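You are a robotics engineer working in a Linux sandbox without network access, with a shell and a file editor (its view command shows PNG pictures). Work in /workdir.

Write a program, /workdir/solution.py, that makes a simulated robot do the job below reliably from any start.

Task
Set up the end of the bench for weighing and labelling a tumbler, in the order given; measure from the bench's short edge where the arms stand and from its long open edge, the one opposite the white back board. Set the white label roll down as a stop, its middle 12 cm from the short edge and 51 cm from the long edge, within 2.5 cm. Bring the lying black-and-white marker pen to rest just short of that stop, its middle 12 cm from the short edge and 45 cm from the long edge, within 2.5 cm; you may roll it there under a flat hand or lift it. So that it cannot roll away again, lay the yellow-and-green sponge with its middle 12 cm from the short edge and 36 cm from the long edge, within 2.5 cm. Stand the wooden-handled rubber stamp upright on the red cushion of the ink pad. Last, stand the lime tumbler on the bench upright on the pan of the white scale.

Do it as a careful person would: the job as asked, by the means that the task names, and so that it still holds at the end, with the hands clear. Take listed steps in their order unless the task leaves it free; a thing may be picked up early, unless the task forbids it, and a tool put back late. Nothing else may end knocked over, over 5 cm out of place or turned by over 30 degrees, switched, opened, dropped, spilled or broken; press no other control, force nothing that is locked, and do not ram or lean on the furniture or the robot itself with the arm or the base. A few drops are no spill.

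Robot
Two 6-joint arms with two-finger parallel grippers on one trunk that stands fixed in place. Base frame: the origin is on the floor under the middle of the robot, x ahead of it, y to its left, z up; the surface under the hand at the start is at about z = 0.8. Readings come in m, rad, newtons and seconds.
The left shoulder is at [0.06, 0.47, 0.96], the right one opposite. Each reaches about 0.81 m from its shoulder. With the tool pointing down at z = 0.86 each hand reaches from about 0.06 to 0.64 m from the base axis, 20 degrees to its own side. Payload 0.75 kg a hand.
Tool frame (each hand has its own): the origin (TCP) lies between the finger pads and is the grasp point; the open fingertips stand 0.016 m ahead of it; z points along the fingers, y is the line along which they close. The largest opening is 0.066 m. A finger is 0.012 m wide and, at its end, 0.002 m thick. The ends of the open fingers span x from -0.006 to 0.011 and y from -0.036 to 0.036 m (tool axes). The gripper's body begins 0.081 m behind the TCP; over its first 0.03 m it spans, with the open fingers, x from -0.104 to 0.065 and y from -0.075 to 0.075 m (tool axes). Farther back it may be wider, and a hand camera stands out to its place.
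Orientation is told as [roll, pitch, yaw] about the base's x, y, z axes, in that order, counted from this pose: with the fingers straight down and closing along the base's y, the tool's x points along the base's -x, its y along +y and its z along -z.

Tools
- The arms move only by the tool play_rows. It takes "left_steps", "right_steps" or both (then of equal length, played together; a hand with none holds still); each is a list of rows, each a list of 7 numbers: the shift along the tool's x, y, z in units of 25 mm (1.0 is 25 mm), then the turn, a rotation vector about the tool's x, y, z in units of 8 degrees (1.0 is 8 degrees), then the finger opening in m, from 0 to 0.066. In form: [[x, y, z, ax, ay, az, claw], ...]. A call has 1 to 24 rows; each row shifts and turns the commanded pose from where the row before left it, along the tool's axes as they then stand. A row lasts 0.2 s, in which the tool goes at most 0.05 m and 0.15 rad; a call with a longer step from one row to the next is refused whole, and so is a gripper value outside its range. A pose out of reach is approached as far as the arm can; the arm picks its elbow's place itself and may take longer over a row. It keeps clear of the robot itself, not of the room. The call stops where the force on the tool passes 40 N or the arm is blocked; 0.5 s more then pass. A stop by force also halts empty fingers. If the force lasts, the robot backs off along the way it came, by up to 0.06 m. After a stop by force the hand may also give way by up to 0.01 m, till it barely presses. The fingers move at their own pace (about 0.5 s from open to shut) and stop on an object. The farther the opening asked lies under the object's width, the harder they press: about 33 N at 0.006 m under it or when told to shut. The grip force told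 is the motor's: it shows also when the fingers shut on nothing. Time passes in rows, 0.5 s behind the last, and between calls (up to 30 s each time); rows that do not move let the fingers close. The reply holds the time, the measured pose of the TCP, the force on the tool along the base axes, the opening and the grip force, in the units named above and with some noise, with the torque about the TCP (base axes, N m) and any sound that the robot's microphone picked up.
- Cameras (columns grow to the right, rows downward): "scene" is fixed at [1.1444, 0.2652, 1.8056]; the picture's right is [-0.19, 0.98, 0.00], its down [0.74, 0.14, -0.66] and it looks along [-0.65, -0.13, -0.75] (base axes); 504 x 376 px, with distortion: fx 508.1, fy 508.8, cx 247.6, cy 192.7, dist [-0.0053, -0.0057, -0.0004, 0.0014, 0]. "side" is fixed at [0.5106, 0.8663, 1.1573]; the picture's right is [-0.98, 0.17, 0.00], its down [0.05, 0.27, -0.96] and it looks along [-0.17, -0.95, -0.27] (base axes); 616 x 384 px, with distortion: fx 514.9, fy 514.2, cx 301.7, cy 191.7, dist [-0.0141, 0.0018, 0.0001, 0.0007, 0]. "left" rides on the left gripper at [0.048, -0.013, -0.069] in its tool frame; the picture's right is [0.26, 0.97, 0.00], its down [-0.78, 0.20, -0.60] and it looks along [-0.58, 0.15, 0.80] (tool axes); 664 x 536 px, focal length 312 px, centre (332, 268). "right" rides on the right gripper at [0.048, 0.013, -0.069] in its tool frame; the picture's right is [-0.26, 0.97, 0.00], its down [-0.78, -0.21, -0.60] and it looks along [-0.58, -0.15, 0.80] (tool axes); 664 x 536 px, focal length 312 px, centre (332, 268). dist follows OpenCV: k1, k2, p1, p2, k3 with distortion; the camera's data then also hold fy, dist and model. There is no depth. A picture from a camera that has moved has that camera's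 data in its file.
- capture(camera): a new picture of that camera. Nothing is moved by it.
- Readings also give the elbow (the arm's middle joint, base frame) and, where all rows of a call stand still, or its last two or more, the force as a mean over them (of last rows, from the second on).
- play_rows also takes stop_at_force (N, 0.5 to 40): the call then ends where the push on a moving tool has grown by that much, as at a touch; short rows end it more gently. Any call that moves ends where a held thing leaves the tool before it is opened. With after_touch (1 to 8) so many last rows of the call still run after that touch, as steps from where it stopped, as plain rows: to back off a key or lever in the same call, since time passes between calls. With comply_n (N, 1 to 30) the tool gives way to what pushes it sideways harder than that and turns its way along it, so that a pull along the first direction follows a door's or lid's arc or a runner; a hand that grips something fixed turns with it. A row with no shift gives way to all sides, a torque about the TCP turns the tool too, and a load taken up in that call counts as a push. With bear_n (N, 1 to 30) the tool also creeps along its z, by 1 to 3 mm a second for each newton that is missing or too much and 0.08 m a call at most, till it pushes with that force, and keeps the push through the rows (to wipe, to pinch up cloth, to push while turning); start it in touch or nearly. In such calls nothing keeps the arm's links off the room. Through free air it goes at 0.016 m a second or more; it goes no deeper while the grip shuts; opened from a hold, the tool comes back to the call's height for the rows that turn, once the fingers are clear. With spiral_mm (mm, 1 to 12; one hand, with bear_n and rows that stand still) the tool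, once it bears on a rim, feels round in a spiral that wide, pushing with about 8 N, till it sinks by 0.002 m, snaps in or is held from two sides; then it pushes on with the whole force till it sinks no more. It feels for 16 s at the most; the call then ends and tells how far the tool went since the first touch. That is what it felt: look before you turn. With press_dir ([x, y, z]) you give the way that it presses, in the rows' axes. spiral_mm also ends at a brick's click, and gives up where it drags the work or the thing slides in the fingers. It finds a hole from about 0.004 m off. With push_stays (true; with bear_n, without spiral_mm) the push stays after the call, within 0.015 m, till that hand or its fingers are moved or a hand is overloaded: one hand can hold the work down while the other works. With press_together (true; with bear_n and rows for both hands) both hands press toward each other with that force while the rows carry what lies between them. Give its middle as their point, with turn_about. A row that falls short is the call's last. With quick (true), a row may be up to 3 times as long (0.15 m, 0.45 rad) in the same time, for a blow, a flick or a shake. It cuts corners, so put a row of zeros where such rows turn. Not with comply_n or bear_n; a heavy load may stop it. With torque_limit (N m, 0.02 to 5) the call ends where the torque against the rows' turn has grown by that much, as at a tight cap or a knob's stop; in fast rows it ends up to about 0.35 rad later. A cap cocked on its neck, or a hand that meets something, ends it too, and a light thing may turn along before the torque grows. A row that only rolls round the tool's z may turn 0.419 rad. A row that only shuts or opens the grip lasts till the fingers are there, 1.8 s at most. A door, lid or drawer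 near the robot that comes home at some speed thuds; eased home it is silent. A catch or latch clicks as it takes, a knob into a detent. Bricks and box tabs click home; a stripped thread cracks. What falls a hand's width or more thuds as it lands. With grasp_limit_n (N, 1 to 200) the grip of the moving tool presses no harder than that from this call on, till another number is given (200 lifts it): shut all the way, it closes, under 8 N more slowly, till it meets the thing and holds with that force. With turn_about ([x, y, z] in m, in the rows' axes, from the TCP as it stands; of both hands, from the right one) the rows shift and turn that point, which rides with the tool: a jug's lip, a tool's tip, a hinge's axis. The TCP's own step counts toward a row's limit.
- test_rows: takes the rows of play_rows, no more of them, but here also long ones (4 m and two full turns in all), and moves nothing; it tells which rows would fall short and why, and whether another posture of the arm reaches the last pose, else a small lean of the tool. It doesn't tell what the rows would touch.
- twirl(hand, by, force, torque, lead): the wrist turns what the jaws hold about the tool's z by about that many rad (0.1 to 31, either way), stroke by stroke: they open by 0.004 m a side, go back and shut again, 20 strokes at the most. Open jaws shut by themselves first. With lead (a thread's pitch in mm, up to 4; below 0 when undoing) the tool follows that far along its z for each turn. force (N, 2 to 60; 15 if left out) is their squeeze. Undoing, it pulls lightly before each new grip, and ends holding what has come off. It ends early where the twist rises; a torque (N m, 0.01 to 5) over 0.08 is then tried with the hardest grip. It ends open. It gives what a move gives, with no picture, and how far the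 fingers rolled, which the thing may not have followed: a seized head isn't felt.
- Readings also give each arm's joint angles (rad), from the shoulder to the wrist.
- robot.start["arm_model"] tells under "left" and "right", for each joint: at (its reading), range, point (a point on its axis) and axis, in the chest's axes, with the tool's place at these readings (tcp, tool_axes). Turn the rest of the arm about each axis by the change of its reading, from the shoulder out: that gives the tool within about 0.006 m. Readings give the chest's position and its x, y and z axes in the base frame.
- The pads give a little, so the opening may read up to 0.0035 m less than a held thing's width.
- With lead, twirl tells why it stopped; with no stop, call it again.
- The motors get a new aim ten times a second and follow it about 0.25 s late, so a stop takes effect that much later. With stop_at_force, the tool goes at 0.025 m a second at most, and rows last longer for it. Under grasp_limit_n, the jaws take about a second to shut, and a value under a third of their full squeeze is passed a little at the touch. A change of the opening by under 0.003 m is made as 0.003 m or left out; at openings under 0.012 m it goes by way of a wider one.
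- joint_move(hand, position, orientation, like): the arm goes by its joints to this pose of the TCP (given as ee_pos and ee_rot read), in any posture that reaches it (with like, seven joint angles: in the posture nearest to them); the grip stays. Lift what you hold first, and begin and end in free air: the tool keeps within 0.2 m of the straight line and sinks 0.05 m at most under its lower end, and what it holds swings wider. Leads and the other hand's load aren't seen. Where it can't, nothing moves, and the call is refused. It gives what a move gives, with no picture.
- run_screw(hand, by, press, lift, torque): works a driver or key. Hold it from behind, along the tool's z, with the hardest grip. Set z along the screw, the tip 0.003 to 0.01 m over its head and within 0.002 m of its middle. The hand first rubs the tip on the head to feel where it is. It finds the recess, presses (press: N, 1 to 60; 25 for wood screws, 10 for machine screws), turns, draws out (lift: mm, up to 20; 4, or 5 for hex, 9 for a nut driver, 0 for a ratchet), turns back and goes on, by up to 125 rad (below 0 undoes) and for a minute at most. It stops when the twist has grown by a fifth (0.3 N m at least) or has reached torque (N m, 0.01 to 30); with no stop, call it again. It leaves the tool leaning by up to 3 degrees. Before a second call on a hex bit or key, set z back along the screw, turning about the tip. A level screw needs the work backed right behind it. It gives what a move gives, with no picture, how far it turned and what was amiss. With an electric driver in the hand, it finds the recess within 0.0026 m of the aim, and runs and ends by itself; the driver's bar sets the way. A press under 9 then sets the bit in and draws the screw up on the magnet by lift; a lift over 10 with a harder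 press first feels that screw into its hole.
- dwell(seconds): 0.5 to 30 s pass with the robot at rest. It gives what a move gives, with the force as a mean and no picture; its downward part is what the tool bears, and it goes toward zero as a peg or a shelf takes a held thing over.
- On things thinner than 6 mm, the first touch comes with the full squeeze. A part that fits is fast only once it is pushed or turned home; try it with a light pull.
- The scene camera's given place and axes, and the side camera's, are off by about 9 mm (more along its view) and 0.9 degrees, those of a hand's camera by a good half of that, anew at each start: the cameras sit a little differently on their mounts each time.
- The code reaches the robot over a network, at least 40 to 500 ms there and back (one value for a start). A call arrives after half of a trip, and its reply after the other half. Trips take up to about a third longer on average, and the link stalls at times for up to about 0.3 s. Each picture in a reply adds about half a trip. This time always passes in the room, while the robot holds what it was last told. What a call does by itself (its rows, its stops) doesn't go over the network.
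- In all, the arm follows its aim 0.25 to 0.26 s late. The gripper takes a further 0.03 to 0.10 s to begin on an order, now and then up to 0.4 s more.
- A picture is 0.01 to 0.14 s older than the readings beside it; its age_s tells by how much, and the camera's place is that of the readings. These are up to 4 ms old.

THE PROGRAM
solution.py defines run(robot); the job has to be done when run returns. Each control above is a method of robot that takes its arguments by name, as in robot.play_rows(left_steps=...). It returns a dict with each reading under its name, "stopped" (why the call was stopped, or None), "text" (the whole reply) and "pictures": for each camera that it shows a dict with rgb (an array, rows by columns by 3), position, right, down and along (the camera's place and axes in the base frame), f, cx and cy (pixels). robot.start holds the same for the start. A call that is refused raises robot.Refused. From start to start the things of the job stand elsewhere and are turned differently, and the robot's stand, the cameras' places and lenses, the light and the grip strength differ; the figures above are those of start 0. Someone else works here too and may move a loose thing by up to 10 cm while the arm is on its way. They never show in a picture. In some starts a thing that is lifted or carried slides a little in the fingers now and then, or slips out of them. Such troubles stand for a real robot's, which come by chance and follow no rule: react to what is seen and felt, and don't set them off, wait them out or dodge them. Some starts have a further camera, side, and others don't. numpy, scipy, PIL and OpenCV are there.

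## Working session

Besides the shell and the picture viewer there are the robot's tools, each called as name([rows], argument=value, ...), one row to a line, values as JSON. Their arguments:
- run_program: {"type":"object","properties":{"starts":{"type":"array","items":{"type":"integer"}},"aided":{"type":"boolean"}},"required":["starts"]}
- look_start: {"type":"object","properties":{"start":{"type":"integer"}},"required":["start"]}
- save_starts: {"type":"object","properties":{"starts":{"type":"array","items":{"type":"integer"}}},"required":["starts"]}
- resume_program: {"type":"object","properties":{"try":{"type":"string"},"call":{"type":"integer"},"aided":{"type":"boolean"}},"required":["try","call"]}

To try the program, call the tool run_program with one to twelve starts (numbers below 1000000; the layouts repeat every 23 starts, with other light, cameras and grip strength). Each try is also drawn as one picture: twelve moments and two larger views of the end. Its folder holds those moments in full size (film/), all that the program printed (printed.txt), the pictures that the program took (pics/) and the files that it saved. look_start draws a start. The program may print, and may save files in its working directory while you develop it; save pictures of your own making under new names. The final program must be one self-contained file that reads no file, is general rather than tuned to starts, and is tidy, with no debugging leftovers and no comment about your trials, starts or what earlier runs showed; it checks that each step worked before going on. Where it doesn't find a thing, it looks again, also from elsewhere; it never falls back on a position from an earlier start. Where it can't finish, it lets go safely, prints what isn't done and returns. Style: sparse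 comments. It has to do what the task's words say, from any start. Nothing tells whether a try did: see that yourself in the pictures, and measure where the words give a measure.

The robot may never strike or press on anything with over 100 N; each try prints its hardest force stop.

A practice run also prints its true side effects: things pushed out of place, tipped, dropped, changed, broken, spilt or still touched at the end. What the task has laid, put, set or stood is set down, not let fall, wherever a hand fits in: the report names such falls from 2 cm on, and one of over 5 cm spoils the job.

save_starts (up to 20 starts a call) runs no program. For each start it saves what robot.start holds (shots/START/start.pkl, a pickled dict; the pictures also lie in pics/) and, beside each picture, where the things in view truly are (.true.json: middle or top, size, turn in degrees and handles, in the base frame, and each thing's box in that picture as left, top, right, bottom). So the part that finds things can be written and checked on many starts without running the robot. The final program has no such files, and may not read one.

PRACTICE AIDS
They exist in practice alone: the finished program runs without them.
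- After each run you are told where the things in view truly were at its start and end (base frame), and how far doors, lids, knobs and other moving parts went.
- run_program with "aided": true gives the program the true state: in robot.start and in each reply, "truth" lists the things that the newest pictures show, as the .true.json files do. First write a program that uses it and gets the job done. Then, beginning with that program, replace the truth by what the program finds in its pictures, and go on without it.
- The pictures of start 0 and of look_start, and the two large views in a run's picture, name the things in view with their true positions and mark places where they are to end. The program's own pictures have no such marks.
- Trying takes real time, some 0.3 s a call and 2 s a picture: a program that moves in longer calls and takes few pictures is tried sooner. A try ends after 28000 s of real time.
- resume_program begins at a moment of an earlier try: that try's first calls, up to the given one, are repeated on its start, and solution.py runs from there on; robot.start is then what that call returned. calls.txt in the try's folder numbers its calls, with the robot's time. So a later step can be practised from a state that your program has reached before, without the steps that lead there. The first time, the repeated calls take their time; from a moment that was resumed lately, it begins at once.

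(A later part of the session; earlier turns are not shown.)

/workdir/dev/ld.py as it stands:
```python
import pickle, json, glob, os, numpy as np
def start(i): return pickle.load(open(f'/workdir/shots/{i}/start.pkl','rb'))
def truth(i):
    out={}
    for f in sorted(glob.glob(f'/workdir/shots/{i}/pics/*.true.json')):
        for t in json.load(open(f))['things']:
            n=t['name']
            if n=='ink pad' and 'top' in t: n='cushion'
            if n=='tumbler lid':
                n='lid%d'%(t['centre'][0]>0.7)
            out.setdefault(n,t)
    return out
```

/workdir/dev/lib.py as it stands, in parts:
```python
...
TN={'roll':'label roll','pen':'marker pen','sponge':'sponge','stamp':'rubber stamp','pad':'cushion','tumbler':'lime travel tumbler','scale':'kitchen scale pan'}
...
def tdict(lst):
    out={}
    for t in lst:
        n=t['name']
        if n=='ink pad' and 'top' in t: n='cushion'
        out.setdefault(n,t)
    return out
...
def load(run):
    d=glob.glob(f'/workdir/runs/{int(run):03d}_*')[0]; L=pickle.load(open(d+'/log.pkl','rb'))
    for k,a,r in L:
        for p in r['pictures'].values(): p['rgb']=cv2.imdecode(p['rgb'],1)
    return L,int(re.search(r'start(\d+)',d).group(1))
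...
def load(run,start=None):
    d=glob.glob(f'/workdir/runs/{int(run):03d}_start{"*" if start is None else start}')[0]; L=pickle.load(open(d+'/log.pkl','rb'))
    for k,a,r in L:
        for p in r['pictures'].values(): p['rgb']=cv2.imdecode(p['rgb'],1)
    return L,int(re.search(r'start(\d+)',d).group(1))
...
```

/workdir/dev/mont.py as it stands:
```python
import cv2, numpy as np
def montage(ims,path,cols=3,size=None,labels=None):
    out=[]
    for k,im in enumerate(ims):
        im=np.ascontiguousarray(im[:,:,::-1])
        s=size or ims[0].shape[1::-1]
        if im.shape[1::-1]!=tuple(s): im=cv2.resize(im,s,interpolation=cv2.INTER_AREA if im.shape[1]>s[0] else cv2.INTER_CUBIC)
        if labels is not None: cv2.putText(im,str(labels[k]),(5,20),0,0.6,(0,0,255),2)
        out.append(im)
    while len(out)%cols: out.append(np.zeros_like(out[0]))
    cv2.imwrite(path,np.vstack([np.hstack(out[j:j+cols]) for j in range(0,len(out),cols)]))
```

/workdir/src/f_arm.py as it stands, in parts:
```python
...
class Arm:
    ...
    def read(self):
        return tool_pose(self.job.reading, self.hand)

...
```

run_program(starts=[212,213,214,215,216,217,218,219,220,221,222])

```text
start 212: the program ran to its end; ended at 294 s after 157 calls; force stops 0; side effects: none; picture: runs/040_start212/film.png
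truly, at the start (base frame, m): label roll middle [0.445, -0.326, 0.822], turned 51.0 degrees; marker pen middle [0.406, -0.102, 0.809], turned 0.0 degrees; sponge middle [0.584, 0.115, 0.816]; rubber stamp middle [0.489, -0.213, 0.839], turned -132.0 degrees; ink pad top [0.617, -0.422, 0.814], turned -15.0 degrees; lime travel tumbler middle [0.539, -0.12, 0.897], turned -90.0 degrees; kitchen scale pan top [0.664, -0.148, 0.818], turned -180.0 degrees; tumbler lid middle [0.539, -0.12, 0.985], turned -90.0 degrees; ink pad middle [0.626, -0.387, 0.808], turned -15.0 degrees; kitchen scale tare button middle [0.609, -0.044, 0.819], slid to -0.0 (shut 0.0, open 0.002); kitchen scale middle [0.664, -0.13, 0.809], turned -180.0 degrees
truly, at the end (base frame, m): label roll middle [0.353, -0.259, 0.822], turned 53.0 degrees; marker pen middle [0.353, -0.19, 0.809], turned 0.0 degrees; sponge middle [0.35, -0.109, 0.816]; rubber stamp middle [0.617, -0.423, 0.853], turned 166.0 degrees; ink pad top [0.617, -0.422, 0.814], turned -15.0 degrees; lime travel tumbler middle [0.668, -0.15, 0.915], turned -92.0 degrees; kitchen scale pan top [0.664, -0.148, 0.818], turned 180.0 degrees
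truly, parts that move: kitchen scale tare button slides from 0 (shut) to 2 (open) mm: -0 at the start, -0 to -0 on the way, -0 at the end; right counter flask box lid turns from 0 (shut) to 170 (open) degrees: -0 at the start, -0 to -0 on the way, -0 at the end; top drawer unit drawer slides from 0 (shut) to 455 (open) mm: 0 at the start, 0 to 0 on the way, 0 at the end
All five things are in place.

start 213: the program ran to its end; ended at 307 s after 155 calls; force stops 0; side effects: none; picture: runs/040_start213/film.png
truly, at the start (base frame, m): label roll middle [0.278, -0.173, 0.822], turned 0.0 degrees; marker pen middle [0.378, 0.05, 0.809], turned 0.0 degrees; sponge middle [0.346, 0.211, 0.816]; rubber stamp middle [0.478, -0.329, 0.839], turned -163.0 degrees; ink pad top [0.662, -0.231, 0.814], turned -171.0 degrees; lime travel tumbler middle [0.469, -0.095, 0.897], turned 115.0 degrees; kitchen scale pan top [0.634, -0.048, 0.818], turned 180.0 degrees; tumbler lid middle [0.469, -0.095, 0.985], turned 115.0 degrees; kitchen scale tare button middle [0.579, 0.056, 0.819], slid to -0.0 (shut 0.0, open 0.002)
truly, at the end (base frame, m): label roll middle [0.349, -0.156, 0.822], turned 0.0 degrees; bench top top [0.95, -0.14, 0.8], turned -90.0 degrees; marker pen middle [0.354, -0.099, 0.809], turned -13.0 degrees; sponge middle [0.351, -0.005, 0.816]; rubber stamp middle [0.666, -0.226, 0.853], turned -11.0 degrees; ink pad top [0.662, -0.231, 0.814], turned -171.0 degrees; lime travel tumbler middle [0.619, -0.063, 0.915], turned 139.0 degrees; kitchen scale pan top [0.634, -0.048, 0.818], turned 180.0 degrees
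truly, parts that move: kitchen scale tare button slides from 0 (shut) to 2 (open) mm: -0 at the start, -0 to -0 on the way, -0 at the end; top drawer unit drawer slides from 0 (shut) to 455 (open) mm: 0 at the start, 0 to 0 on the way, 0 at the end; right counter flask box lid turns from 0 (shut) to 170 (open) degrees: -0 at the start, -0 to -0 on the way, -0 at the end
All five things are in place.

start 214: the program ran to its end; ended at 260 s after 153 calls; force stops 0; side effects: none; picture: runs/040_start214/film.png
truly, at the start (base frame, m): label roll middle [0.263, -0.369, 0.822], turned 61.0 degrees; bench top top [0.95, -0.24, 0.8], turned -90.0 degrees; marker pen middle [0.375, -0.078, 0.809], turned 0.0 degrees; sponge middle [0.509, 0.056, 0.816]; rubber stamp middle [0.512, -0.325, 0.839], turned -23.0 degrees; ink pad top [0.714, -0.337, 0.814], turned 116.0 degrees; lime travel tumbler middle [0.502, -0.22, 0.897], turned 0.0 degrees; kitchen scale pan top [0.661, -0.148, 0.818], turned -180.0 degrees; tumbler lid middle [0.502, -0.22, 0.985], turned 0.0 degrees; kitchen scale tare button middle [0.606, -0.044, 0.819], slid to -0.0 (shut 0.0, open 0.002); kitchen scale middle [0.661, -0.13, 0.809], turned -180.0 degrees
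truly, at the end (base frame, m): label roll middle [0.354, -0.258, 0.822], turned 62.0 degrees; bench top top [0.95, -0.24, 0.8], turned -90.0 degrees; marker pen middle [0.354, -0.188, 0.809], turned 1.0 degrees; sponge middle [0.35, -0.109, 0.816]; rubber stamp middle [0.719, -0.335, 0.853], turned -64.0 degrees; ink pad top [0.714, -0.337, 0.814], turned 116.0 degrees; lime travel tumbler middle [0.664, -0.146, 0.915], turned 20.0 degrees; kitchen scale pan top [0.661, -0.148, 0.818], turned -180.0 degrees
truly, parts that move: kitchen scale tare button slides from 0 (shut) to 2 (open) mm: -0 at the start, -0 to -0 on the way, -0 at the end; top drawer unit drawer slides from 0 (shut) to 455 (open) mm: 0 at the start, 0 to 0 on the way, 0 at the end; right counter flask box lid turns from 0 (shut) to 170 (open) degrees: -0 at the start, -0 to -0 on the way, -0 at the end
All five things are in place.

start 215: the program ran to its end; ended at 371 s after 174 calls; force stops 0; side effects: none; picture: runs/040_start215/film.png
truly, at the start (base frame, m): label roll middle [0.336, -0.253, 0.822], turned 108.0 degrees; marker pen middle [0.459, 0.025, 0.809], turned 0.0 degrees; sponge middle [0.456, 0.177, 0.816]; rubber stamp middle [0.476, -0.262, 0.839], turned 0.0 degrees; ink pad top [0.563, -0.31, 0.814], turned -88.0 degrees; lime travel tumbler middle [0.468, -0.08, 0.897], turned 26.0 degrees; kitchen scale pan top [0.63, -0.048, 0.818], turned 180.0 degrees; tumbler lid middle [0.468, -0.08, 0.985], turned 26.0 degrees; kitchen scale tare button middle [0.575, 0.056, 0.819], slid to -0.0 (shut 0.0, open 0.002); ink pad middle [0.599, -0.308, 0.808], turned -88.0 degrees; kitchen scale middle [0.63, -0.03, 0.809], turned 180.0 degrees
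truly, at the end (base frame, m): label roll middle [0.353, -0.157, 0.822], turned 127.0 degrees; bench top top [0.95, -0.14, 0.8], turned -90.0 degrees; marker pen middle [0.353, -0.1, 0.809], turned -14.0 degrees; sponge middle [0.349, -0.008, 0.816]; rubber stamp middle [0.564, -0.309, 0.853], turned -88.0 degrees; ink pad top [0.563, -0.31, 0.814], turned -88.0 degrees; lime travel tumbler middle [0.631, -0.047, 0.915], turned 45.0 degrees; kitchen scale pan top [0.63, -0.048, 0.818], turned 180.0 degrees
truly, parts that move: kitchen scale tare button slides from 0 (shut) to 2 (open) mm: -0 at the start, -0 to -0 on the way, -0 at the end; top drawer unit drawer slides from 0 (shut) to 455 (open) mm: 0 at the start, 0 to 0 on the way, 0 at the end; right counter flask box lid turns from 0 (shut) to 170 (open) degrees: -0 at the start, -0 to -0 on the way, -0 at the end
All five things are in place.

start 216: the program ran to its end; ended at 337 s after 159 calls; force stops 0; side effects: none; picture: runs/040_start216/film.png
truly, at the start (base frame, m): label roll middle [0.352, -0.347, 0.822], turned 118.0 degrees; bench top top [0.95, -0.14, 0.8], turned -90.0 degrees; marker pen middle [0.32, -0.026, 0.809], turned 0.0 degrees; sponge middle [0.352, 0.114, 0.816]; rubber stamp middle [0.38, -0.238, 0.839], turned -171.0 degrees; ink pad top [0.597, -0.298, 0.814], turned -46.0 degrees; lime travel tumbler middle [0.492, -0.043, 0.897], turned 81.0 degrees; kitchen scale pan top [0.633, -0.048, 0.818], turned -180.0 degrees; tumbler lid middle [0.492, -0.043, 0.985], turned 82.0 degrees; kitchen scale tare button middle [0.578, 0.056, 0.819], slid to -0.0 (shut 0.0, open 0.002); kitchen scale middle [0.633, -0.03, 0.809], turned -180.0 degrees
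truly, at the end (base frame, m): label roll middle [0.354, -0.158, 0.822], turned 137.0 degrees; bench top top [0.95, -0.14, 0.8], turned -90.0 degrees; marker pen middle [0.351, -0.09, 0.809], turned 0.0 degrees; sponge middle [0.349, -0.006, 0.816]; rubber stamp middle [0.603, -0.299, 0.853], turned 134.0 degrees; ink pad top [0.597, -0.298, 0.814], turned -46.0 degrees; lime travel tumbler middle [0.619, -0.062, 0.915], turned 102.0 degrees; kitchen scale pan top [0.633, -0.048, 0.818], turned 180.0 degrees
truly, parts that move: kitchen scale tare button slides from 0 (shut) to 2 (open) mm: -0 at the start, -0 to -0 on the way, -0 at the end; top drawer unit drawer slides from 0 (shut) to 455 (open) mm: 0 at the start, 0 to 0 on the way, 0 at the end; right counter flask box lid turns from 0 (shut) to 170 (open) degrees: -0 at the start, -0 to -0 on the way, -0 at the end
All five things are in place.

start 217: the program ran to its end; ended at 277 s after 157 calls; force stops 0; side effects: none; picture: runs/040_start217/film.png
truly, at the start (base frame, m): label roll middle [0.376, -0.411, 0.822], turned -46.0 degrees; bench top top [0.95, -0.24, 0.8], turned -90.0 degrees; marker pen middle [0.412, -0.061, 0.809], turned 0.0 degrees; sponge middle [0.574, 0.062, 0.816]; rubber stamp middle [0.462, -0.336, 0.839], turned 75.0 degrees; ink pad top [0.606, -0.327, 0.814], turned -151.0 degrees; lime travel tumbler middle [0.507, -0.173, 0.897], turned -92.0 degrees; kitchen scale pan top [0.652, -0.148, 0.818], turned -180.0 degrees; tumbler lid middle [0.507, -0.173, 0.985], turned -92.0 degrees; ink pad middle [0.624, -0.359, 0.808], turned -151.0 degrees; kitchen scale tare button middle [0.597, -0.044, 0.819], slid to -0.0 (shut 0.0, open 0.002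); tumbler lid middle [0.827, -0.4, 0.985], turned 180.0 degrees; kitchen scale middle [0.652, -0.13, 0.809], turned -180.0 degrees
truly, at the end (base frame, m): label roll middle [0.351, -0.264, 0.822], turned -43.0 degrees; bench top top [0.95, -0.24, 0.8], turned -90.0 degrees; marker pen middle [0.353, -0.197, 0.809], turned 0.0 degrees; sponge middle [0.349, -0.103, 0.816]; rubber stamp middle [0.608, -0.328, 0.853], turned 32.0 degrees; ink pad top [0.606, -0.327, 0.814], turned -151.0 degrees; lime travel tumbler middle [0.653, -0.149, 0.915], turned -88.0 degrees; kitchen scale pan top [0.652, -0.148, 0.818], turned -180.0 degrees
truly, parts that move: kitchen scale tare button slides from 0 (shut) to 2 (open) mm: -0 at the start, -0 to -0 on the way, -0 at the end; top drawer unit drawer slides from 0 (shut) to 455 (open) mm: 0 at the start, 0 to 0 on the way, 0 at the end; right counter flask box lid turns from 0 (shut) to 170 (open) degrees: -0 at the start, -0 to -0 on the way, -0 at the end
All five things are in place.

start 218: the program ran to its end; ended at 304 s after 148 calls; force stops 0; side effects: none; picture: runs/040_start218/film.png
truly, at the start (base frame, m): label roll middle [0.409, -0.224, 0.822], turned 80.0 degrees; bench top top [0.95, -0.14, 0.8], turned -90.0 degrees; marker pen middle [0.428, 0.021, 0.809], turned 0.0 degrees; sponge middle [0.531, 0.263, 0.816]; rubber stamp middle [0.474, -0.129, 0.839], turned 83.0 degrees; ink pad top [0.681, -0.268, 0.814], turned 99.0 degrees; lime travel tumbler middle [0.492, -0.042, 0.897], turned -38.0 degrees; kitchen scale pan top [0.647, -0.048, 0.818], turned 180.0 degrees; tumbler lid middle [0.492, -0.042, 0.985], turned -38.0 degrees; kitchen scale tare button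 middle [0.592, 0.056, 0.819], slid to -0.0 (shut 0.0, open 0.002); ink pad middle [0.645, -0.274, 0.808], turned 99.0 degrees; kitchen scale middle [0.647, -0.03, 0.809], turned 180.0 degrees
truly, at the end (base frame, m): label roll middle [0.351, -0.158, 0.822], turned 80.0 degrees; bench top top [0.95, -0.14, 0.8], turned -90.0 degrees; marker pen middle [0.351, -0.1, 0.809], turned -7.0 degrees; sponge middle [0.352, -0.007, 0.816]; rubber stamp middle [0.682, -0.265, 0.853], turned 89.0 degrees; ink pad top [0.681, -0.268, 0.814], turned 99.0 degrees; lime travel tumbler middle [0.633, -0.063, 0.915], turned -17.0 degrees; kitchen scale pan top [0.647, -0.048, 0.818], turned 180.0 degrees
truly, parts that move: kitchen scale tare button slides from 0 (shut) to 2 (open) mm: -0 at the start, -0 to -0 on the way, -0 at the end; top drawer unit drawer slides from 0 (shut) to 455 (open) mm: 0 at the start, 0 to 0 on the way, 0 at the end; right counter flask box lid turns from 0 (shut) to 170 (open) degrees: -0 at the start, -0 to -0 on the way, -0 at the end
All five things are in place.

start 219: the program ran to its end; ended at 278 s after 150 calls; force stops 0; side effects: none; picture: runs/040_start219/film.png
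truly, at the start (base frame, m): label roll middle [0.452, -0.3, 0.822], turned -169.0 degrees; bench top top [0.95, -0.14, 0.8], turned -90.0 degrees; marker pen middle [0.413, 0.084, 0.809], turned 0.0 degrees; sponge middle [0.5, 0.274, 0.816]; rubber stamp middle [0.525, -0.101, 0.839], turned 176.0 degrees; ink pad top [0.564, -0.308, 0.814], turned -63.0 degrees; lime travel tumbler middle [0.517, 0.025, 0.897], turned 5.0 degrees; kitchen scale pan top [0.659, -0.048, 0.818], turned 180.0 degrees; tumbler lid middle [0.517, 0.025, 0.985], turned 5.0 degrees; kitchen scale tare button middle [0.604, 0.056, 0.819], slid to -0.0 (shut 0.0, open 0.002); kitchen scale middle [0.659, -0.03, 0.809], turned 180.0 degrees; ink pad middle [0.596, -0.291, 0.808], turned -63.0 degrees
truly, at the end (base frame, m): label roll middle [0.351, -0.162, 0.822], turned 172.0 degrees; bench top top [0.95, -0.14, 0.8], turned -90.0 degrees; marker pen middle [0.355, -0.107, 0.809], turned -7.0 degrees; sponge middle [0.351, -0.012, 0.816]; rubber stamp middle [0.566, -0.309, 0.853], turned 116.0 degrees; ink pad top [0.564, -0.308, 0.814], turned -63.0 degrees; lime travel tumbler middle [0.646, -0.062, 0.915], turned 2.0 degrees; kitchen scale pan top [0.659, -0.048, 0.818], turned 180.0 degrees
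truly, parts that move: kitchen scale tare button slides from 0 (shut) to 2 (open) mm: -0 at the start, -0 to -0 on the way, -0 at the end; top drawer unit drawer slides from 0 (shut) to 455 (open) mm: 0 at the start, 0 to 0 on the way, 0 at the end; right counter flask box lid turns from 0 (shut) to 170 (open) degrees: -0 at the start, -0 to -0 on the way, -0 at the end
All five things are in place.

start 220: the program ran to its end; ended at 356 s after 153 calls; force stops 0; side effects: none; picture: runs/040_start220/film.png
truly, at the start (base frame, m): label roll middle [0.424, -0.326, 0.822], turned 44.0 degrees; bench top top [0.95, -0.14, 0.8], turned -90.0 degrees; marker pen middle [0.308, 0.0, 0.809], turned 0.0 degrees; sponge middle [0.572, 0.212, 0.816]; rubber stamp middle [0.481, -0.228, 0.839], turned -99.0 degrees; ink pad top [0.669, -0.302, 0.814], turned -22.0 degrees; lime travel tumbler middle [0.476, -0.115, 0.897], turned 154.0 degrees; kitchen scale pan top [0.661, -0.048, 0.818], turned -180.0 degrees; tumbler lid middle [0.476, -0.115, 0.985], turned 154.0 degrees; kitchen scale tare button middle [0.606, 0.056, 0.819], slid to -0.0 (shut 0.0, open 0.002)
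truly, at the end (base frame, m): label roll middle [0.347, -0.165, 0.822], turned 46.0 degrees; bench top top [0.95, -0.14, 0.8], turned -90.0 degrees; marker pen middle [0.351, -0.106, 0.809], turned 1.0 degrees; sponge middle [0.349, -0.009, 0.816]; rubber stamp middle [0.673, -0.301, 0.853], turned 166.0 degrees; ink pad top [0.669, -0.302, 0.814], turned -22.0 degrees; lime travel tumbler middle [0.646, -0.063, 0.915], turned 175.0 degrees; kitchen scale pan top [0.661, -0.048, 0.818], turned -180.0 degrees
truly, parts that move: kitchen scale tare button slides from 0 (shut) to 2 (open) mm: -0 at the start, -0 to -0 on the way, -0 at the end; top drawer unit drawer slides from 0 (shut) to 455 (open) mm: 0 at the start, 0 to 0 on the way, 0 at the end; right counter flask box lid turns from 0 (shut) to 170 (open) degrees: -0 at the start, -0 to -0 on the way, -0 at the end
All five things are in place.

start 221: the program ran to its end; ended at 290 s after 166 calls; force stops 0; side effects: none; picture: runs/040_start221/film.png
truly, at the start (base frame, m): label roll middle [0.396, -0.11, 0.822], turned 42.0 degrees; bench top top [0.95, -0.14, 0.8], turned -90.0 degrees; marker pen middle [0.411, -0.037, 0.809], turned 0.0 degrees; sponge middle [0.445, 0.208, 0.816]; rubber stamp middle [0.448, -0.256, 0.839], turned 82.0 degrees; ink pad top [0.622, -0.213, 0.814], turned -162.0 degrees; lime travel tumbler middle [0.498, -0.096, 0.897], turned 167.0 degrees; kitchen scale pan top [0.646, -0.048, 0.818], turned 180.0 degrees; tumbler lid middle [0.498, -0.096, 0.985], turned 167.0 degrees; kitchen scale tare button middle [0.591, 0.056, 0.819], slid to -0.0 (shut 0.0, open 0.002); kitchen scale middle [0.646, -0.03, 0.809], turned 180.0 degrees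; ink pad middle [0.634, -0.247, 0.808], turned -162.0 degrees
truly, at the end (base frame, m): label roll middle [0.351, -0.154, 0.822], turned 41.0 degrees; bench top top [0.95, -0.14, 0.8], turned -90.0 degrees; marker pen middle [0.354, -0.089, 0.809], turned 0.0 degrees; sponge middle [0.352, -0.008, 0.816]; rubber stamp middle [0.628, -0.213, 0.853], turned 29.0 degrees; ink pad top [0.622, -0.213, 0.814], turned -162.0 degrees; lime travel tumbler middle [0.625, -0.048, 0.915], turned -177.0 degrees; kitchen scale pan top [0.646, -0.048, 0.818], turned 180.0 degrees
truly, parts that move: kitchen scale tare button slides from 0 (shut) to 2 (open) mm: -0 at the start, -0 to -0 on the way, -0 at the end; top drawer unit drawer slides from 0 (shut) to 455 (open) mm: 0 at the start, 0 to 0 on the way, 0 at the end; right counter flask box lid turns from 0 (shut) to 170 (open) degrees: -0 at the start, -0 to -0 on the way, -0 at the end
All five things are in place.

start 222: the program ran to its end; ended at 342 s after 160 calls; force stops 0; side effects: none; picture: runs/040_start222/film.png
truly, at the start (base frame, m): label roll middle [0.297, -0.159, 0.822], turned -171.0 degrees; marker pen middle [0.35, 0.241, 0.809], turned 0.0 degrees; sponge middle [0.361, 0.344, 0.816]; rubber stamp middle [0.44, 0.049, 0.839], turned -4.0 degrees; ink pad top [0.633, -0.063, 0.814], turned -21.0 degrees; lime travel tumbler middle [0.348, 0.151, 0.897], turned -122.0 degrees; kitchen scale pan top [0.605, 0.163, 0.818], turned 180.0 degrees; tumbler lid middle [0.348, 0.151, 0.985], turned -122.0 degrees; kitchen scale tare button middle [0.55, 0.267, 0.819], slid to -0.0 (shut 0.0, open 0.002); kitchen scale middle [0.605, 0.181, 0.809], turned 180.0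 degrees; ink pad middle [0.646, -0.029, 0.808], turned -21.0 degrees; flask box middle [0.825, 0.076, 0.975], turned -2.0 degrees
truly, at the end (base frame, m): label roll middle [0.35, -0.107, 0.822], turned -171.0 degrees; marker pen middle [0.351, -0.049, 0.809], turned 0.0 degrees; sponge middle [0.343, 0.038, 0.816]; rubber stamp middle [0.637, -0.067, 0.853], turned -10.0 degrees; ink pad top [0.633, -0.063, 0.814], turned -21.0 degrees; lime travel tumbler middle [0.604, 0.164, 0.915], turned -123.0 degrees; kitchen scale pan top [0.605, 0.163, 0.818], turned 180.0 degrees; tumbler lid middle [0.604, 0.164, 1.003], turned -123.0 degrees; kitchen scale tare button middle [0.55, 0.267, 0.819], slid to -0.0 (shut 0.0, open 0.002)
truly, parts that move: kitchen scale tare button slides from 0 (shut) to 2 (open) mm: -0 at the start, -0 to -0 on the way, -0 at the end; right counter flask box lid turns from 0 (shut) to 170 (open) degrees: -0 at the start, -0 to -0 on the way, -0 at the end; middle counter flask box lid turns from 0 (shut) to 170 (open) degrees: -0 at the start, -0 to -0 on the way, -0 at the end
All five things are in place.
```

View /workdir/runs/039_start207/film.png

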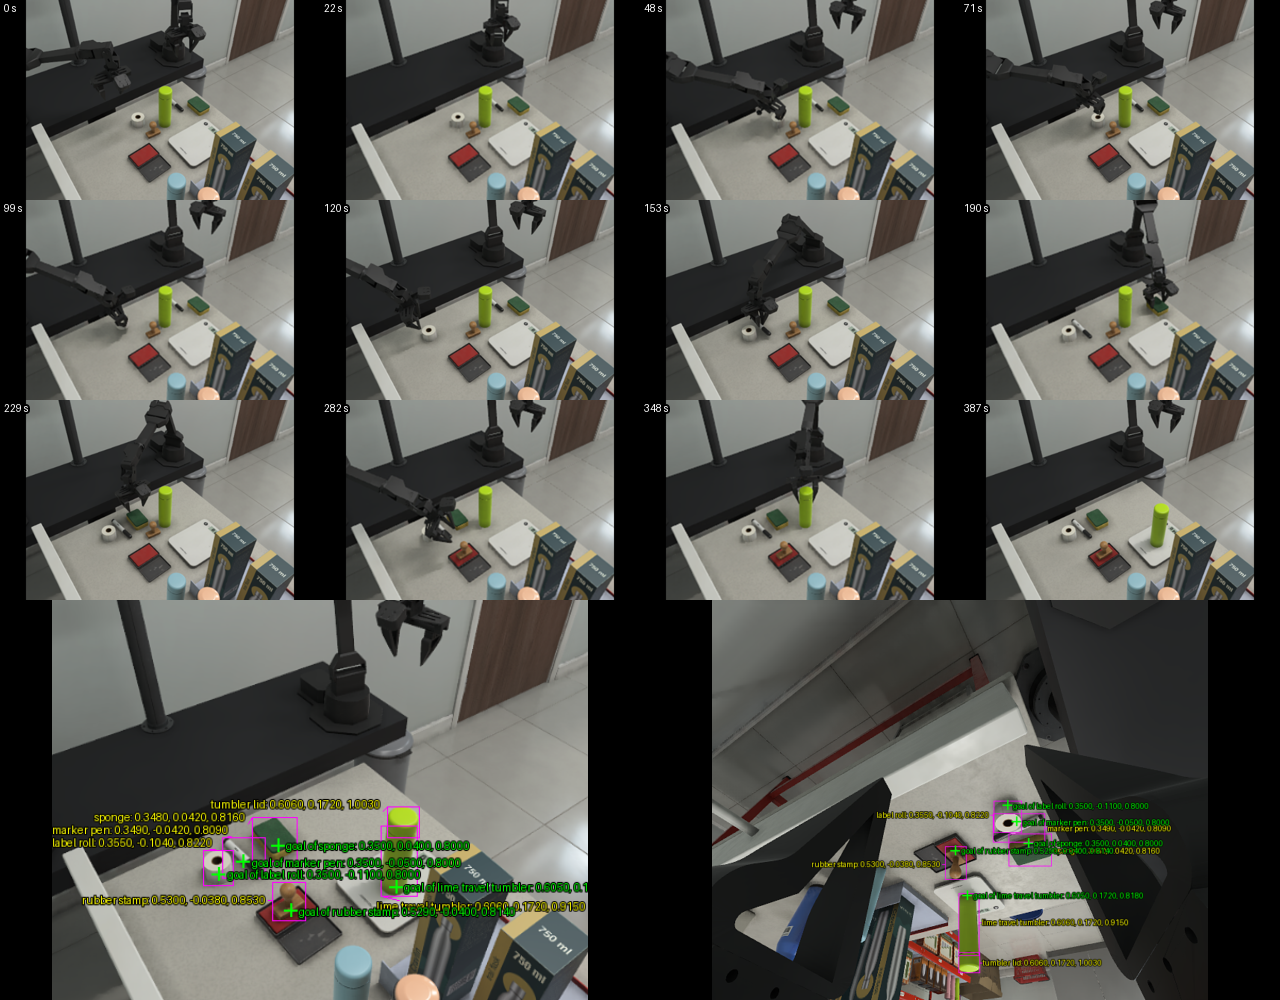

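```bash
cd /workdir && cmp solution.py dev/final_v2.py && cmp solution.py runs/040_start222/solution.py && echo same; for d in runs/039_* runs/040_*; do echo "${d##*start} dwell=$(grep -c dwell $d/calls.txt) n=$(ls $d/pics/*.png | wc -l) $(ls $d/pics/*.png | sed 's/.*_//; s/\.png//' | sed 's/scene/S/; s/side/s/; s/left/L/; s/right/R/' | tr -d '\n')"; done; ls runs/039_start207/pics/*.png | sed 's/.*\///' | head -32 | tr '\n' ' '
```

```text
same
200 dwell=1 n=64 LRSsRRLLLSsRRRRSRSRRSsLLLSLLSsLLLSLLLSsRRRRSRRSsRRRRRRRSRRSsSsLR
201 dwell=0 n=63 LRSsRRLLLSsRRRRRSRRSsRRRSRRSsLLLSLLLSsRRRRSRRSsRRRRRRRSRRSsSsLR
202 dwell=0 n=64 LRSsRRLLLSsRRRRRRSRRSsRRRSRRSsLLLSLLLSsRRRRSRRSsRRRRRRRSRRSsSsLR
203 dwell=1 n=66 LRSsRRLLLSsRRRRSRRSsLLSsRRRSRRSsLLLSLLLSsRRRRSRRSsRRRRRRRSRRSsSsLR
204 dwell=0 n=64 LRSsRRLLLSsRRRRRSRRSsRRRSRRSsRRRSRRRSsRRRRSRRSsRRRRRRRRSRRSsSsLR
205 dwell=1 n=69 LRSsRRLLLSsRRRRRSsRRRRRSRRSsRRRSRRSsLLLSLLLSsRRRRSRRSsRRRRRRSRRSsSsLR
206 dwell=1 n=67 LRSsRRLLLSsRRSsRRRRSRRSsRRRSRRSsLLLSLLLSsRRRRSRRSsRRRRRRRRSRRSsSsLR
207 dwell=1 n=77 LRSsRRLLLSsRRRRRSsRRRRRSRRSsLLLSLLSsLLLSLLLSsRRRRSRRSsLLLLLSsLLLLLLLSLLSsSsLR
208 dwell=0 n=64 LRSsRRLLLSsRRRRRRSRRSsRRRSRRSsLLLSLLLSsRRRRSRRSsRRRRRRRSRRSsSsLR
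209 dwell=0 n=63 LRSsRRLLLSsRRRRRSRRSsRRRSRRSsLLLSLLLSsRRRRSRRSsRRRRRRRSRRSsSsLR
210 dwell=1 n=63 LRSsRRLLLSsRRRRRSRRSsRRRSRRSsLLLSLLLSsRRRRSRRSsRRRRRRRSRRSsSsLR
211 dwell=1 n=63 LRSsRRLLLSsRRRRRSRRSsRRRSRRSsLLLSLLLSsRRRRSRRSsRRRRRRRSRRSsSsLR
212 dwell=0 n=67 LRSsRRLLLSsRRSsRRRRRSRRSsRRRSRRSsLLLSLLLSsRRRRSRRSsRRRRRRRSRRSsSsLR
213 dwell=1 n=62 LRSsRRLLLSsRRRRSRRSsLLLSLLSsLLLSLLLSsRRRRSRRSsRRRRRRRSRRSsSsLR
214 dwell=1 n=64 LRSsRRLLLSsRRRRRSRRSsRRRSRRSsLLLSLLLSsRRRRSRRSsRRRRRRRRSRRSsSsLR
215 dwell=1 n=72 LRSsRRLLLSsRRSsSsRSsRRRRRSRRSsLLLSLLSsLLLSLLLSsRRRRSRRSsRRRRRRRSRRSsSsLR
216 dwell=1 n=63 LRSsRRLLLSsRRRRRRSRRSsRRRSRRSsLLLSLLLSsRRRRSRRSsRRRRRRSRRSsSsLR
217 dwell=0 n=63 LRSsRRLLLSsRRRRRSRRSsRRRSRRSsLLLSLLLSsRRRRSRRSsRRRRRRRSRRSsSsLR
218 dwell=1 n=62 LRSsRRLLLSsRRRRSRRSsLLLSLLSsLLLSLLLSsRRRRSRRSsRRRRRRRSRRSsSsLR
219 dwell=2 n=63 LRSsRRLLLSsRRRRRSRRSsLLLSLLSsLLLSLLLSsRRRRSRRSsRRRRRRRSRRSsSsLR
220 dwell=1 n=63 LRSsRRLLLSsRRRRRSRRSsRRRSRRSsLLLSLLLSsRRRRSRRSsRRRRRRRSRRSsSsLR
221 dwell=0 n=69 LRSsRRLLLSsRRRRRSsRRRRSRRSsRRRSRRSsLLLSLLLSsRRRRSRRSsRRRRRRRSRRSsSsLR
222 dwell=1 n=64 LRSsRRLLLSsRRRRSRRSsLLLSLLSsLLLSLLLSsRRRRSRRSsLLLLLLLLLSLLSsSsLR
000_left.png 000_right.png 000_scene.png 000_side.png 003_right.png 006_right.png 009_left.png 011_left.png 014_left.png 016_scene.png 017_side.png 020_right.png 025_right.png 034_right.png 036_right.png 044_right.png 045_scene.png 046_side.png 048_right.png 053_right.png 060_right.png 062_right.png 065_right.png 067_scene.png 068_right.png 078_right.png 079_scene.png 080_side.png 084_left.png 087_left.png 094_left.png 097_scene.png 
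```

```bash
cd /workdir && cat > dev/t44.py <<'EOF'
import glob,cv2,numpy as np,os
def pics(s): return sorted(glob.glob(glob.glob(f'/workdir/runs/0[34][90]_start{s}')[0]+'/pics/*.png'))
def tile(f,s,w=330,h=260):
    im=cv2.resize(cv2.imread(f),(w,h)); cv2.putText(im,f'{s} {os.path.basename(f)[:-4]}',(4,16),0,0.55,(0,255,255),2); return im
rows=[]
for s,idx in ((205,(13,14,17)),(221,(13,14,17)),(207,(13,14,17))):
    P=pics(s); rows.append([tile(P[i],s) for i in (13,14,15,16)])
P=pics(207); rows.append([tile(P[i],207) for i in (56,57,58,59)])
cv2.imwrite('/workdir/dev/a.png',np.vstack([np.hstack(r) for r in rows]))
rows=[[],[]]
for s,a,b in ((203,18,22),(206,9,13),(212,9,13),(215,9,13)):
    P=pics(s); rows[0].append(tile(P[a],s,400,300)); rows[1].append(tile(P[b],s,400,300))
cv2.imwrite('/workdir/dev/b.png',np.vstack([np.hstack(r) for r in rows]))
EOF
python dev/t44.py; for s in 200 203 205 206 207 210 211 213 214 215 216 218 219 220 222; do d=$(ls -d runs/0[34][90]_start$s); echo "$s dwell at: $(grep dwell $d/calls.txt | cut -d' ' -f1 | tr '\n' ' ') | scene pics: $(ls $d/pics/*_side.png | sed 's/.*\///; s/_.*//' | tr '\n' ' ')"; done; grep -h -A2 "STOPPED" runs/038_*/notes.txt | cut -c1-170 | head -12
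```

```text
200 dwell at: 75  | scene pics: 000 016 048 078 117 143 173 176 
203 dwell at: 83  | scene pics: 000 017 047 058 092 127 155 187 190 
205 dwell at: 28  | scene pics: 000 016 043 074 105 138 166 197 200 
206 dwell at: 79  | scene pics: 000 015 022 053 084 119 151 190 193 
207 dwell at: 98  | scene pics: 000 017 046 080 108 143 173 197 227 230 
210 dwell at: 78  | scene pics: 000 017 049 084 122 149 182 185 
211 dwell at: 77  | scene pics: 000 017 046 079 117 150 180 183 
213 dwell at: 75  | scene pics: 000 017 049 081 119 150 182 185 
214 dwell at: 76  | scene pics: 000 016 045 076 115 142 174 177 
215 dwell at: 92  | scene pics: 000 017 026 028 033 071 104 137 169 202 205 
216 dwell at: 81  | scene pics: 000 016 053 087 125 155 188 191 
218 dwell at: 71  | scene pics: 000 017 047 078 114 144 175 178 
219 dwell at: 72 81  | scene pics: 000 016 045 076 113 140 172 175 
220 dwell at: 77  | scene pics: 000 018 049 082 121 147 179 182 
222 dwell at: 84  | scene pics: 000 017 047 082 118 152 188 191 
 74   STOPPED stopped in row 2 (left hand): the held thing left the tool; the commanded pose is now the measured one 0.0445 6.5
 76   gripped 0.0445 6.8 [0.2593, -0.3493, -1.8642, -1.8294, 8.105, -1.2731]
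 77     move 0.01 miss [0.3, 0.1, 2.3, -0.3, -0.3, -0.1]
--
 84   STOPPED stopped in row 2 (left hand): the held thing left the tool; the commanded pose is now the measured one 0.0228 6.9
 86 RIGHTING
 87   look left   [6, 3, -2] [-0.2, 2.9, 1.9]
--
111   STOPPED stopped in row 2 (left hand): the held thing left the tool; the commanded pose is now the measured one 0.0444 6.2
113   gripped 0.0444 6.3 [0.7368, -0.1822, -0.643, 2.5676, -0.5098, 8.4974]
114     move 0.01 miss [0.7, -0.7, 3.0, -0.3, -0.1, 0.1]
--
```

View /workdir/dev/a.png

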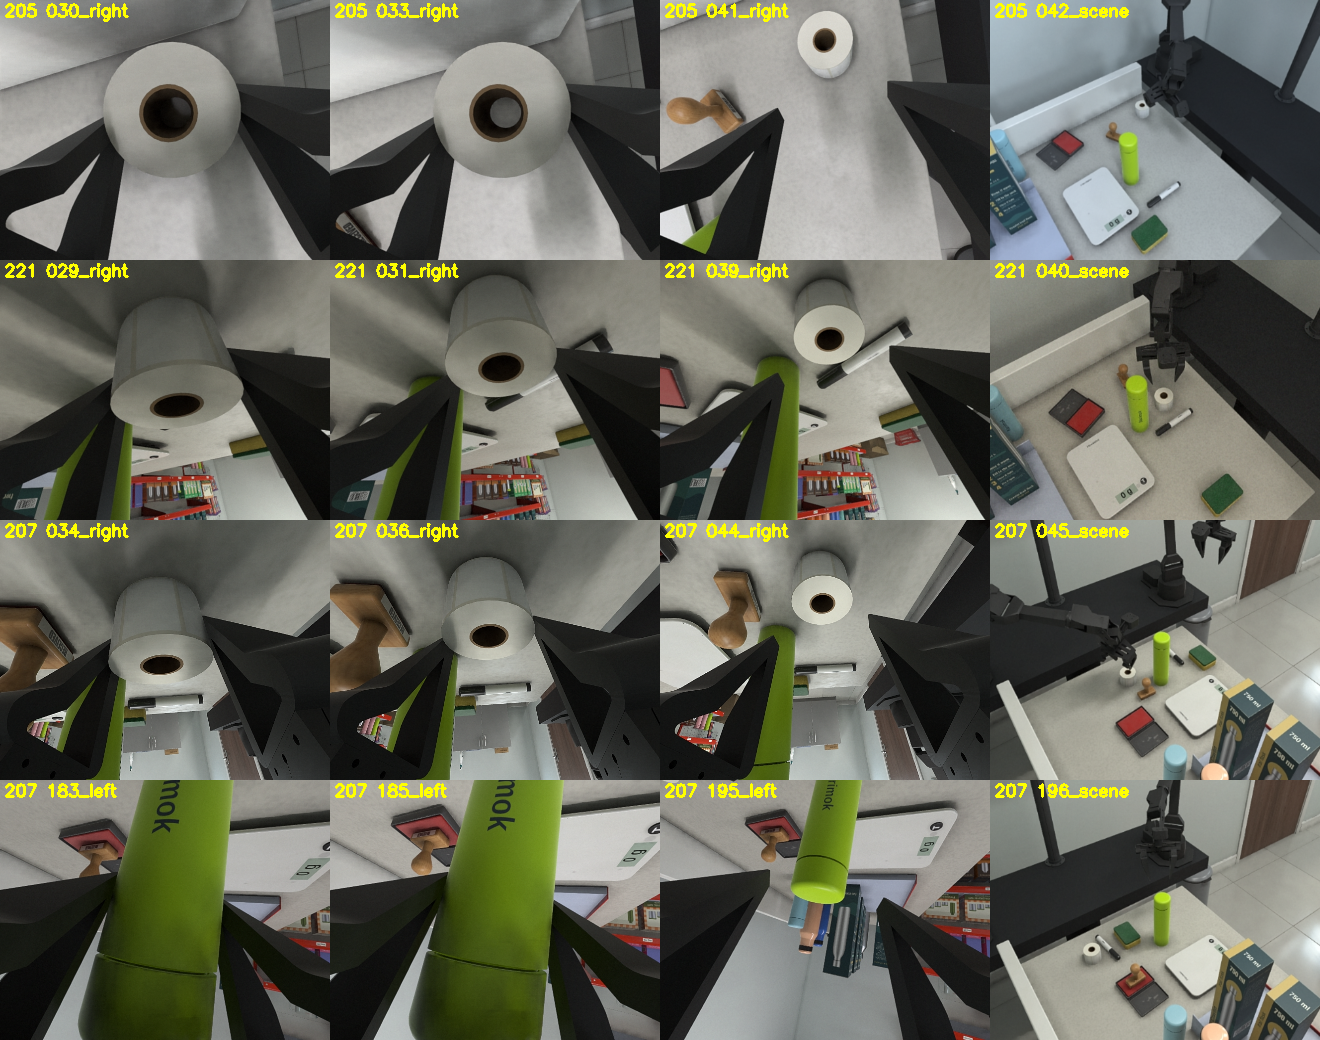

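View /workdir/dev/b.png

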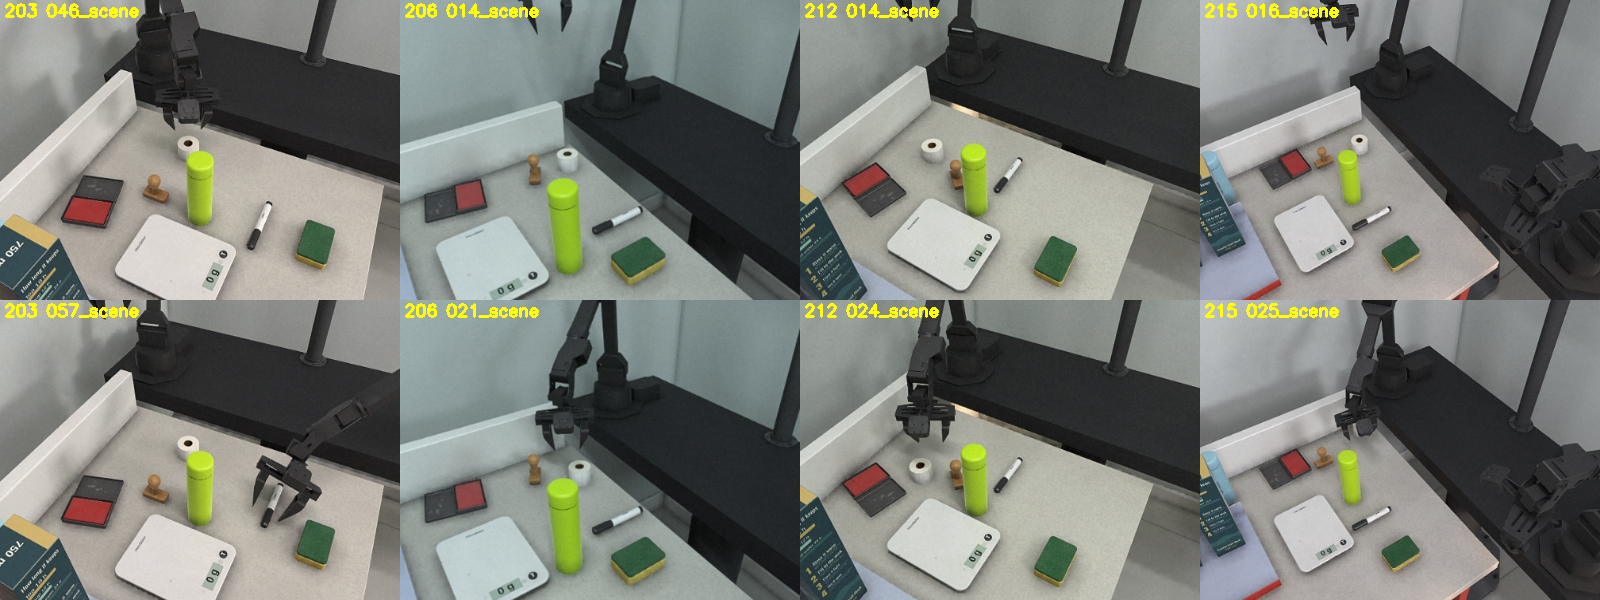

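```bash
cd /workdir && export OMP_NUM_THREADS=1 && cat > dev/t45.py <<'EOF'
exec(open('/workdir/dev/lib.py').read())
for run in (38,36):
  for d in sorted(glob.glob(f'/workdir/runs/{run:03d}_*')):
    L=pickle.load(open(d+'/log.pkl','rb')); N=open(d+'/notes.txt').read().split('\n')
    for n,(k,a,r) in enumerate(L):
        if k=='play_rows' and 'left the tool' in (r.get('stopped') or ''):
            h=list(a)[0][:-6]; plan=[l for l in N if ' PLAN ' in l and int(l.split()[0])<=n][-1].split()[2]
            prev=next(x for kk,aa,x in L[n-1::-1] if kk!='capture')
            z=lambda x:(tdict(x.get('truth') or []).get(TN[plan]) or {}).get('centre')
            rows=np.array(list(a.values())[0])
            print(d[-12:],n,plan,'claw',rows[0,6].round(3),'move',np.abs(rows[:,:3]).sum().round(2),'open',prev[h+'_opening'],'->',r[h+'_opening'],'F',prev[h+'_gripper_force'],'->',r[h+'_gripper_force'],z(prev),z(r))
EOF
python dev/t45.py; for s in 200 210 219; do d=$(ls -d runs/0[34][90]_start$s); n=$(grep dwell $d/calls.txt | tail -1| cut -d' ' -f1); echo "== $s"; sed -n "$((n-9)),$((n+4))p" $d/calls.txt | cut -d' ' -f1,4 | tr '\n' ';'; done
```

```text
038_start117 74 sponge claw 0.045 move 0.0 open 0.0661 -> 0.0445 F 0.0 -> 6.5 [0.457, 0.055, 0.816] [0.458, 0.055, 0.816]
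038_start126 84 sponge claw 0.022 move 0.0 open 0.0451 -> 0.0228 F 0.1 -> 6.9 [0.545, 0.251, 0.833] [0.545, 0.256, 0.833]
038_start126 111 sponge claw 0.045 move 0.0 open 0.066 -> 0.0444 F 0.1 -> 6.2 [0.557, 0.28, 0.816] [0.557, 0.279, 0.816]
038_start142 84 sponge claw 0.045 move 0.0 open 0.066 -> 0.046 F 0.2 -> 6.9 [0.447, 0.132, 0.816] [0.448, 0.13, 0.816]
038_start145 75 sponge claw 0.045 move 0.0 open 0.066 -> 0.0437 F 0.0 -> 7.1 [0.509, 0.052, 0.816] [0.509, 0.05, 0.817]
038_start158 72 sponge claw 0.045 move 0.0 open 0.066 -> 0.0447 F 0.0 -> 7.1 [0.446, 0.039, 0.816] [0.446, 0.037, 0.816]
036_start124 77 sponge claw 0.045 move 0.0 open 0.066 -> 0.0452 F 0.1 -> 6.1 [0.351, 0.108, 0.816] [0.352, 0.108, 0.816]
036_start126 89 sponge claw 0.045 move 0.0 open 0.066 -> 0.0444 F 0.1 -> 6.5 [0.532, 0.259, 0.816] [0.531, 0.259, 0.816]
036_start127 71 sponge claw 0.045 move 0.0 open 0.0659 -> 0.0458 F 0.1 -> 5.9 [0.499, 0.268, 0.816] [0.499, 0.269, 0.816]
036_start128 75 sponge claw 0.045 move 0.0 open 0.0659 -> 0.0452 F 0.0 -> 6.0 [0.572, 0.206, 0.816] [0.572, 0.205, 0.816]
036_start129 70 sponge claw 0.045 move 0.0 open 0.066 -> 0.0445 F 0.0 -> 6.1 [0.445, 0.203, 0.816] [0.445, 0.203, 0.816]
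036_start134 72 sponge claw 0.045 move 0.0 open 0.0656 -> 0.0444 F 0.0 -> 6.5 [0.488, 0.174, 0.816] [0.488, 0.173, 0.817]
== 200
66 capture;67 play_rows;68 play_rows;69 play_rows;70 play_rows;71 play_rows;72 play_rows;73 play_rows;74 play_rows;75 dwell;76 play_rows;77 play_rows;78 capture;79 play_rows;== 210
69 play_rows;70 play_rows;71 play_rows;72 capture;73 play_rows;74 play_rows;75 play_rows;76 play_rows;77 play_rows;78 dwell;79 play_rows;80 play_rows;81 capture;82 play_rows;== 219
72 dwell;73 play_rows;74 play_rows;75 capture;76 play_rows;77 capture;78 capture;79 play_rows;80 play_rows;81 dwell;82 play_rows;83 play_rows;84 play_rows;85 play_rows;
```

```bash
cd /workdir && cat > dev/t46.py <<'EOF'
import glob,os,cv2,numpy as np
T=[]
for d in sorted(glob.glob('/workdir/runs/039_*')+glob.glob('/workdir/runs/040_*')):
    P=sorted(glob.glob(d+'/pics/*.png'))[4:]; k=0
    for l in open(d+'/calls.txt'):
        w=l.split()
        if w[-1]=='capture': k+=1
        if w[-1]=='dwell':
            f=next(p for p in P[k:] if 'left' in p or 'right' in p)
            im=cv2.resize(cv2.imread(f),(250,200)); cv2.putText(im,f'{d[-3:]} call {w[0]}',(4,16),0,0.55,(0,255,255),2); T.append(im)
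while len(T)%6: T.append(0*T[0])
cv2.imwrite('/workdir/dev/a.png',np.vstack([np.hstack(T[i:i+6]) for i in range(0,len(T),6)]))
EOF
python dev/t46.py
```

```text
(no output)
```

View /workdir/dev/a.png

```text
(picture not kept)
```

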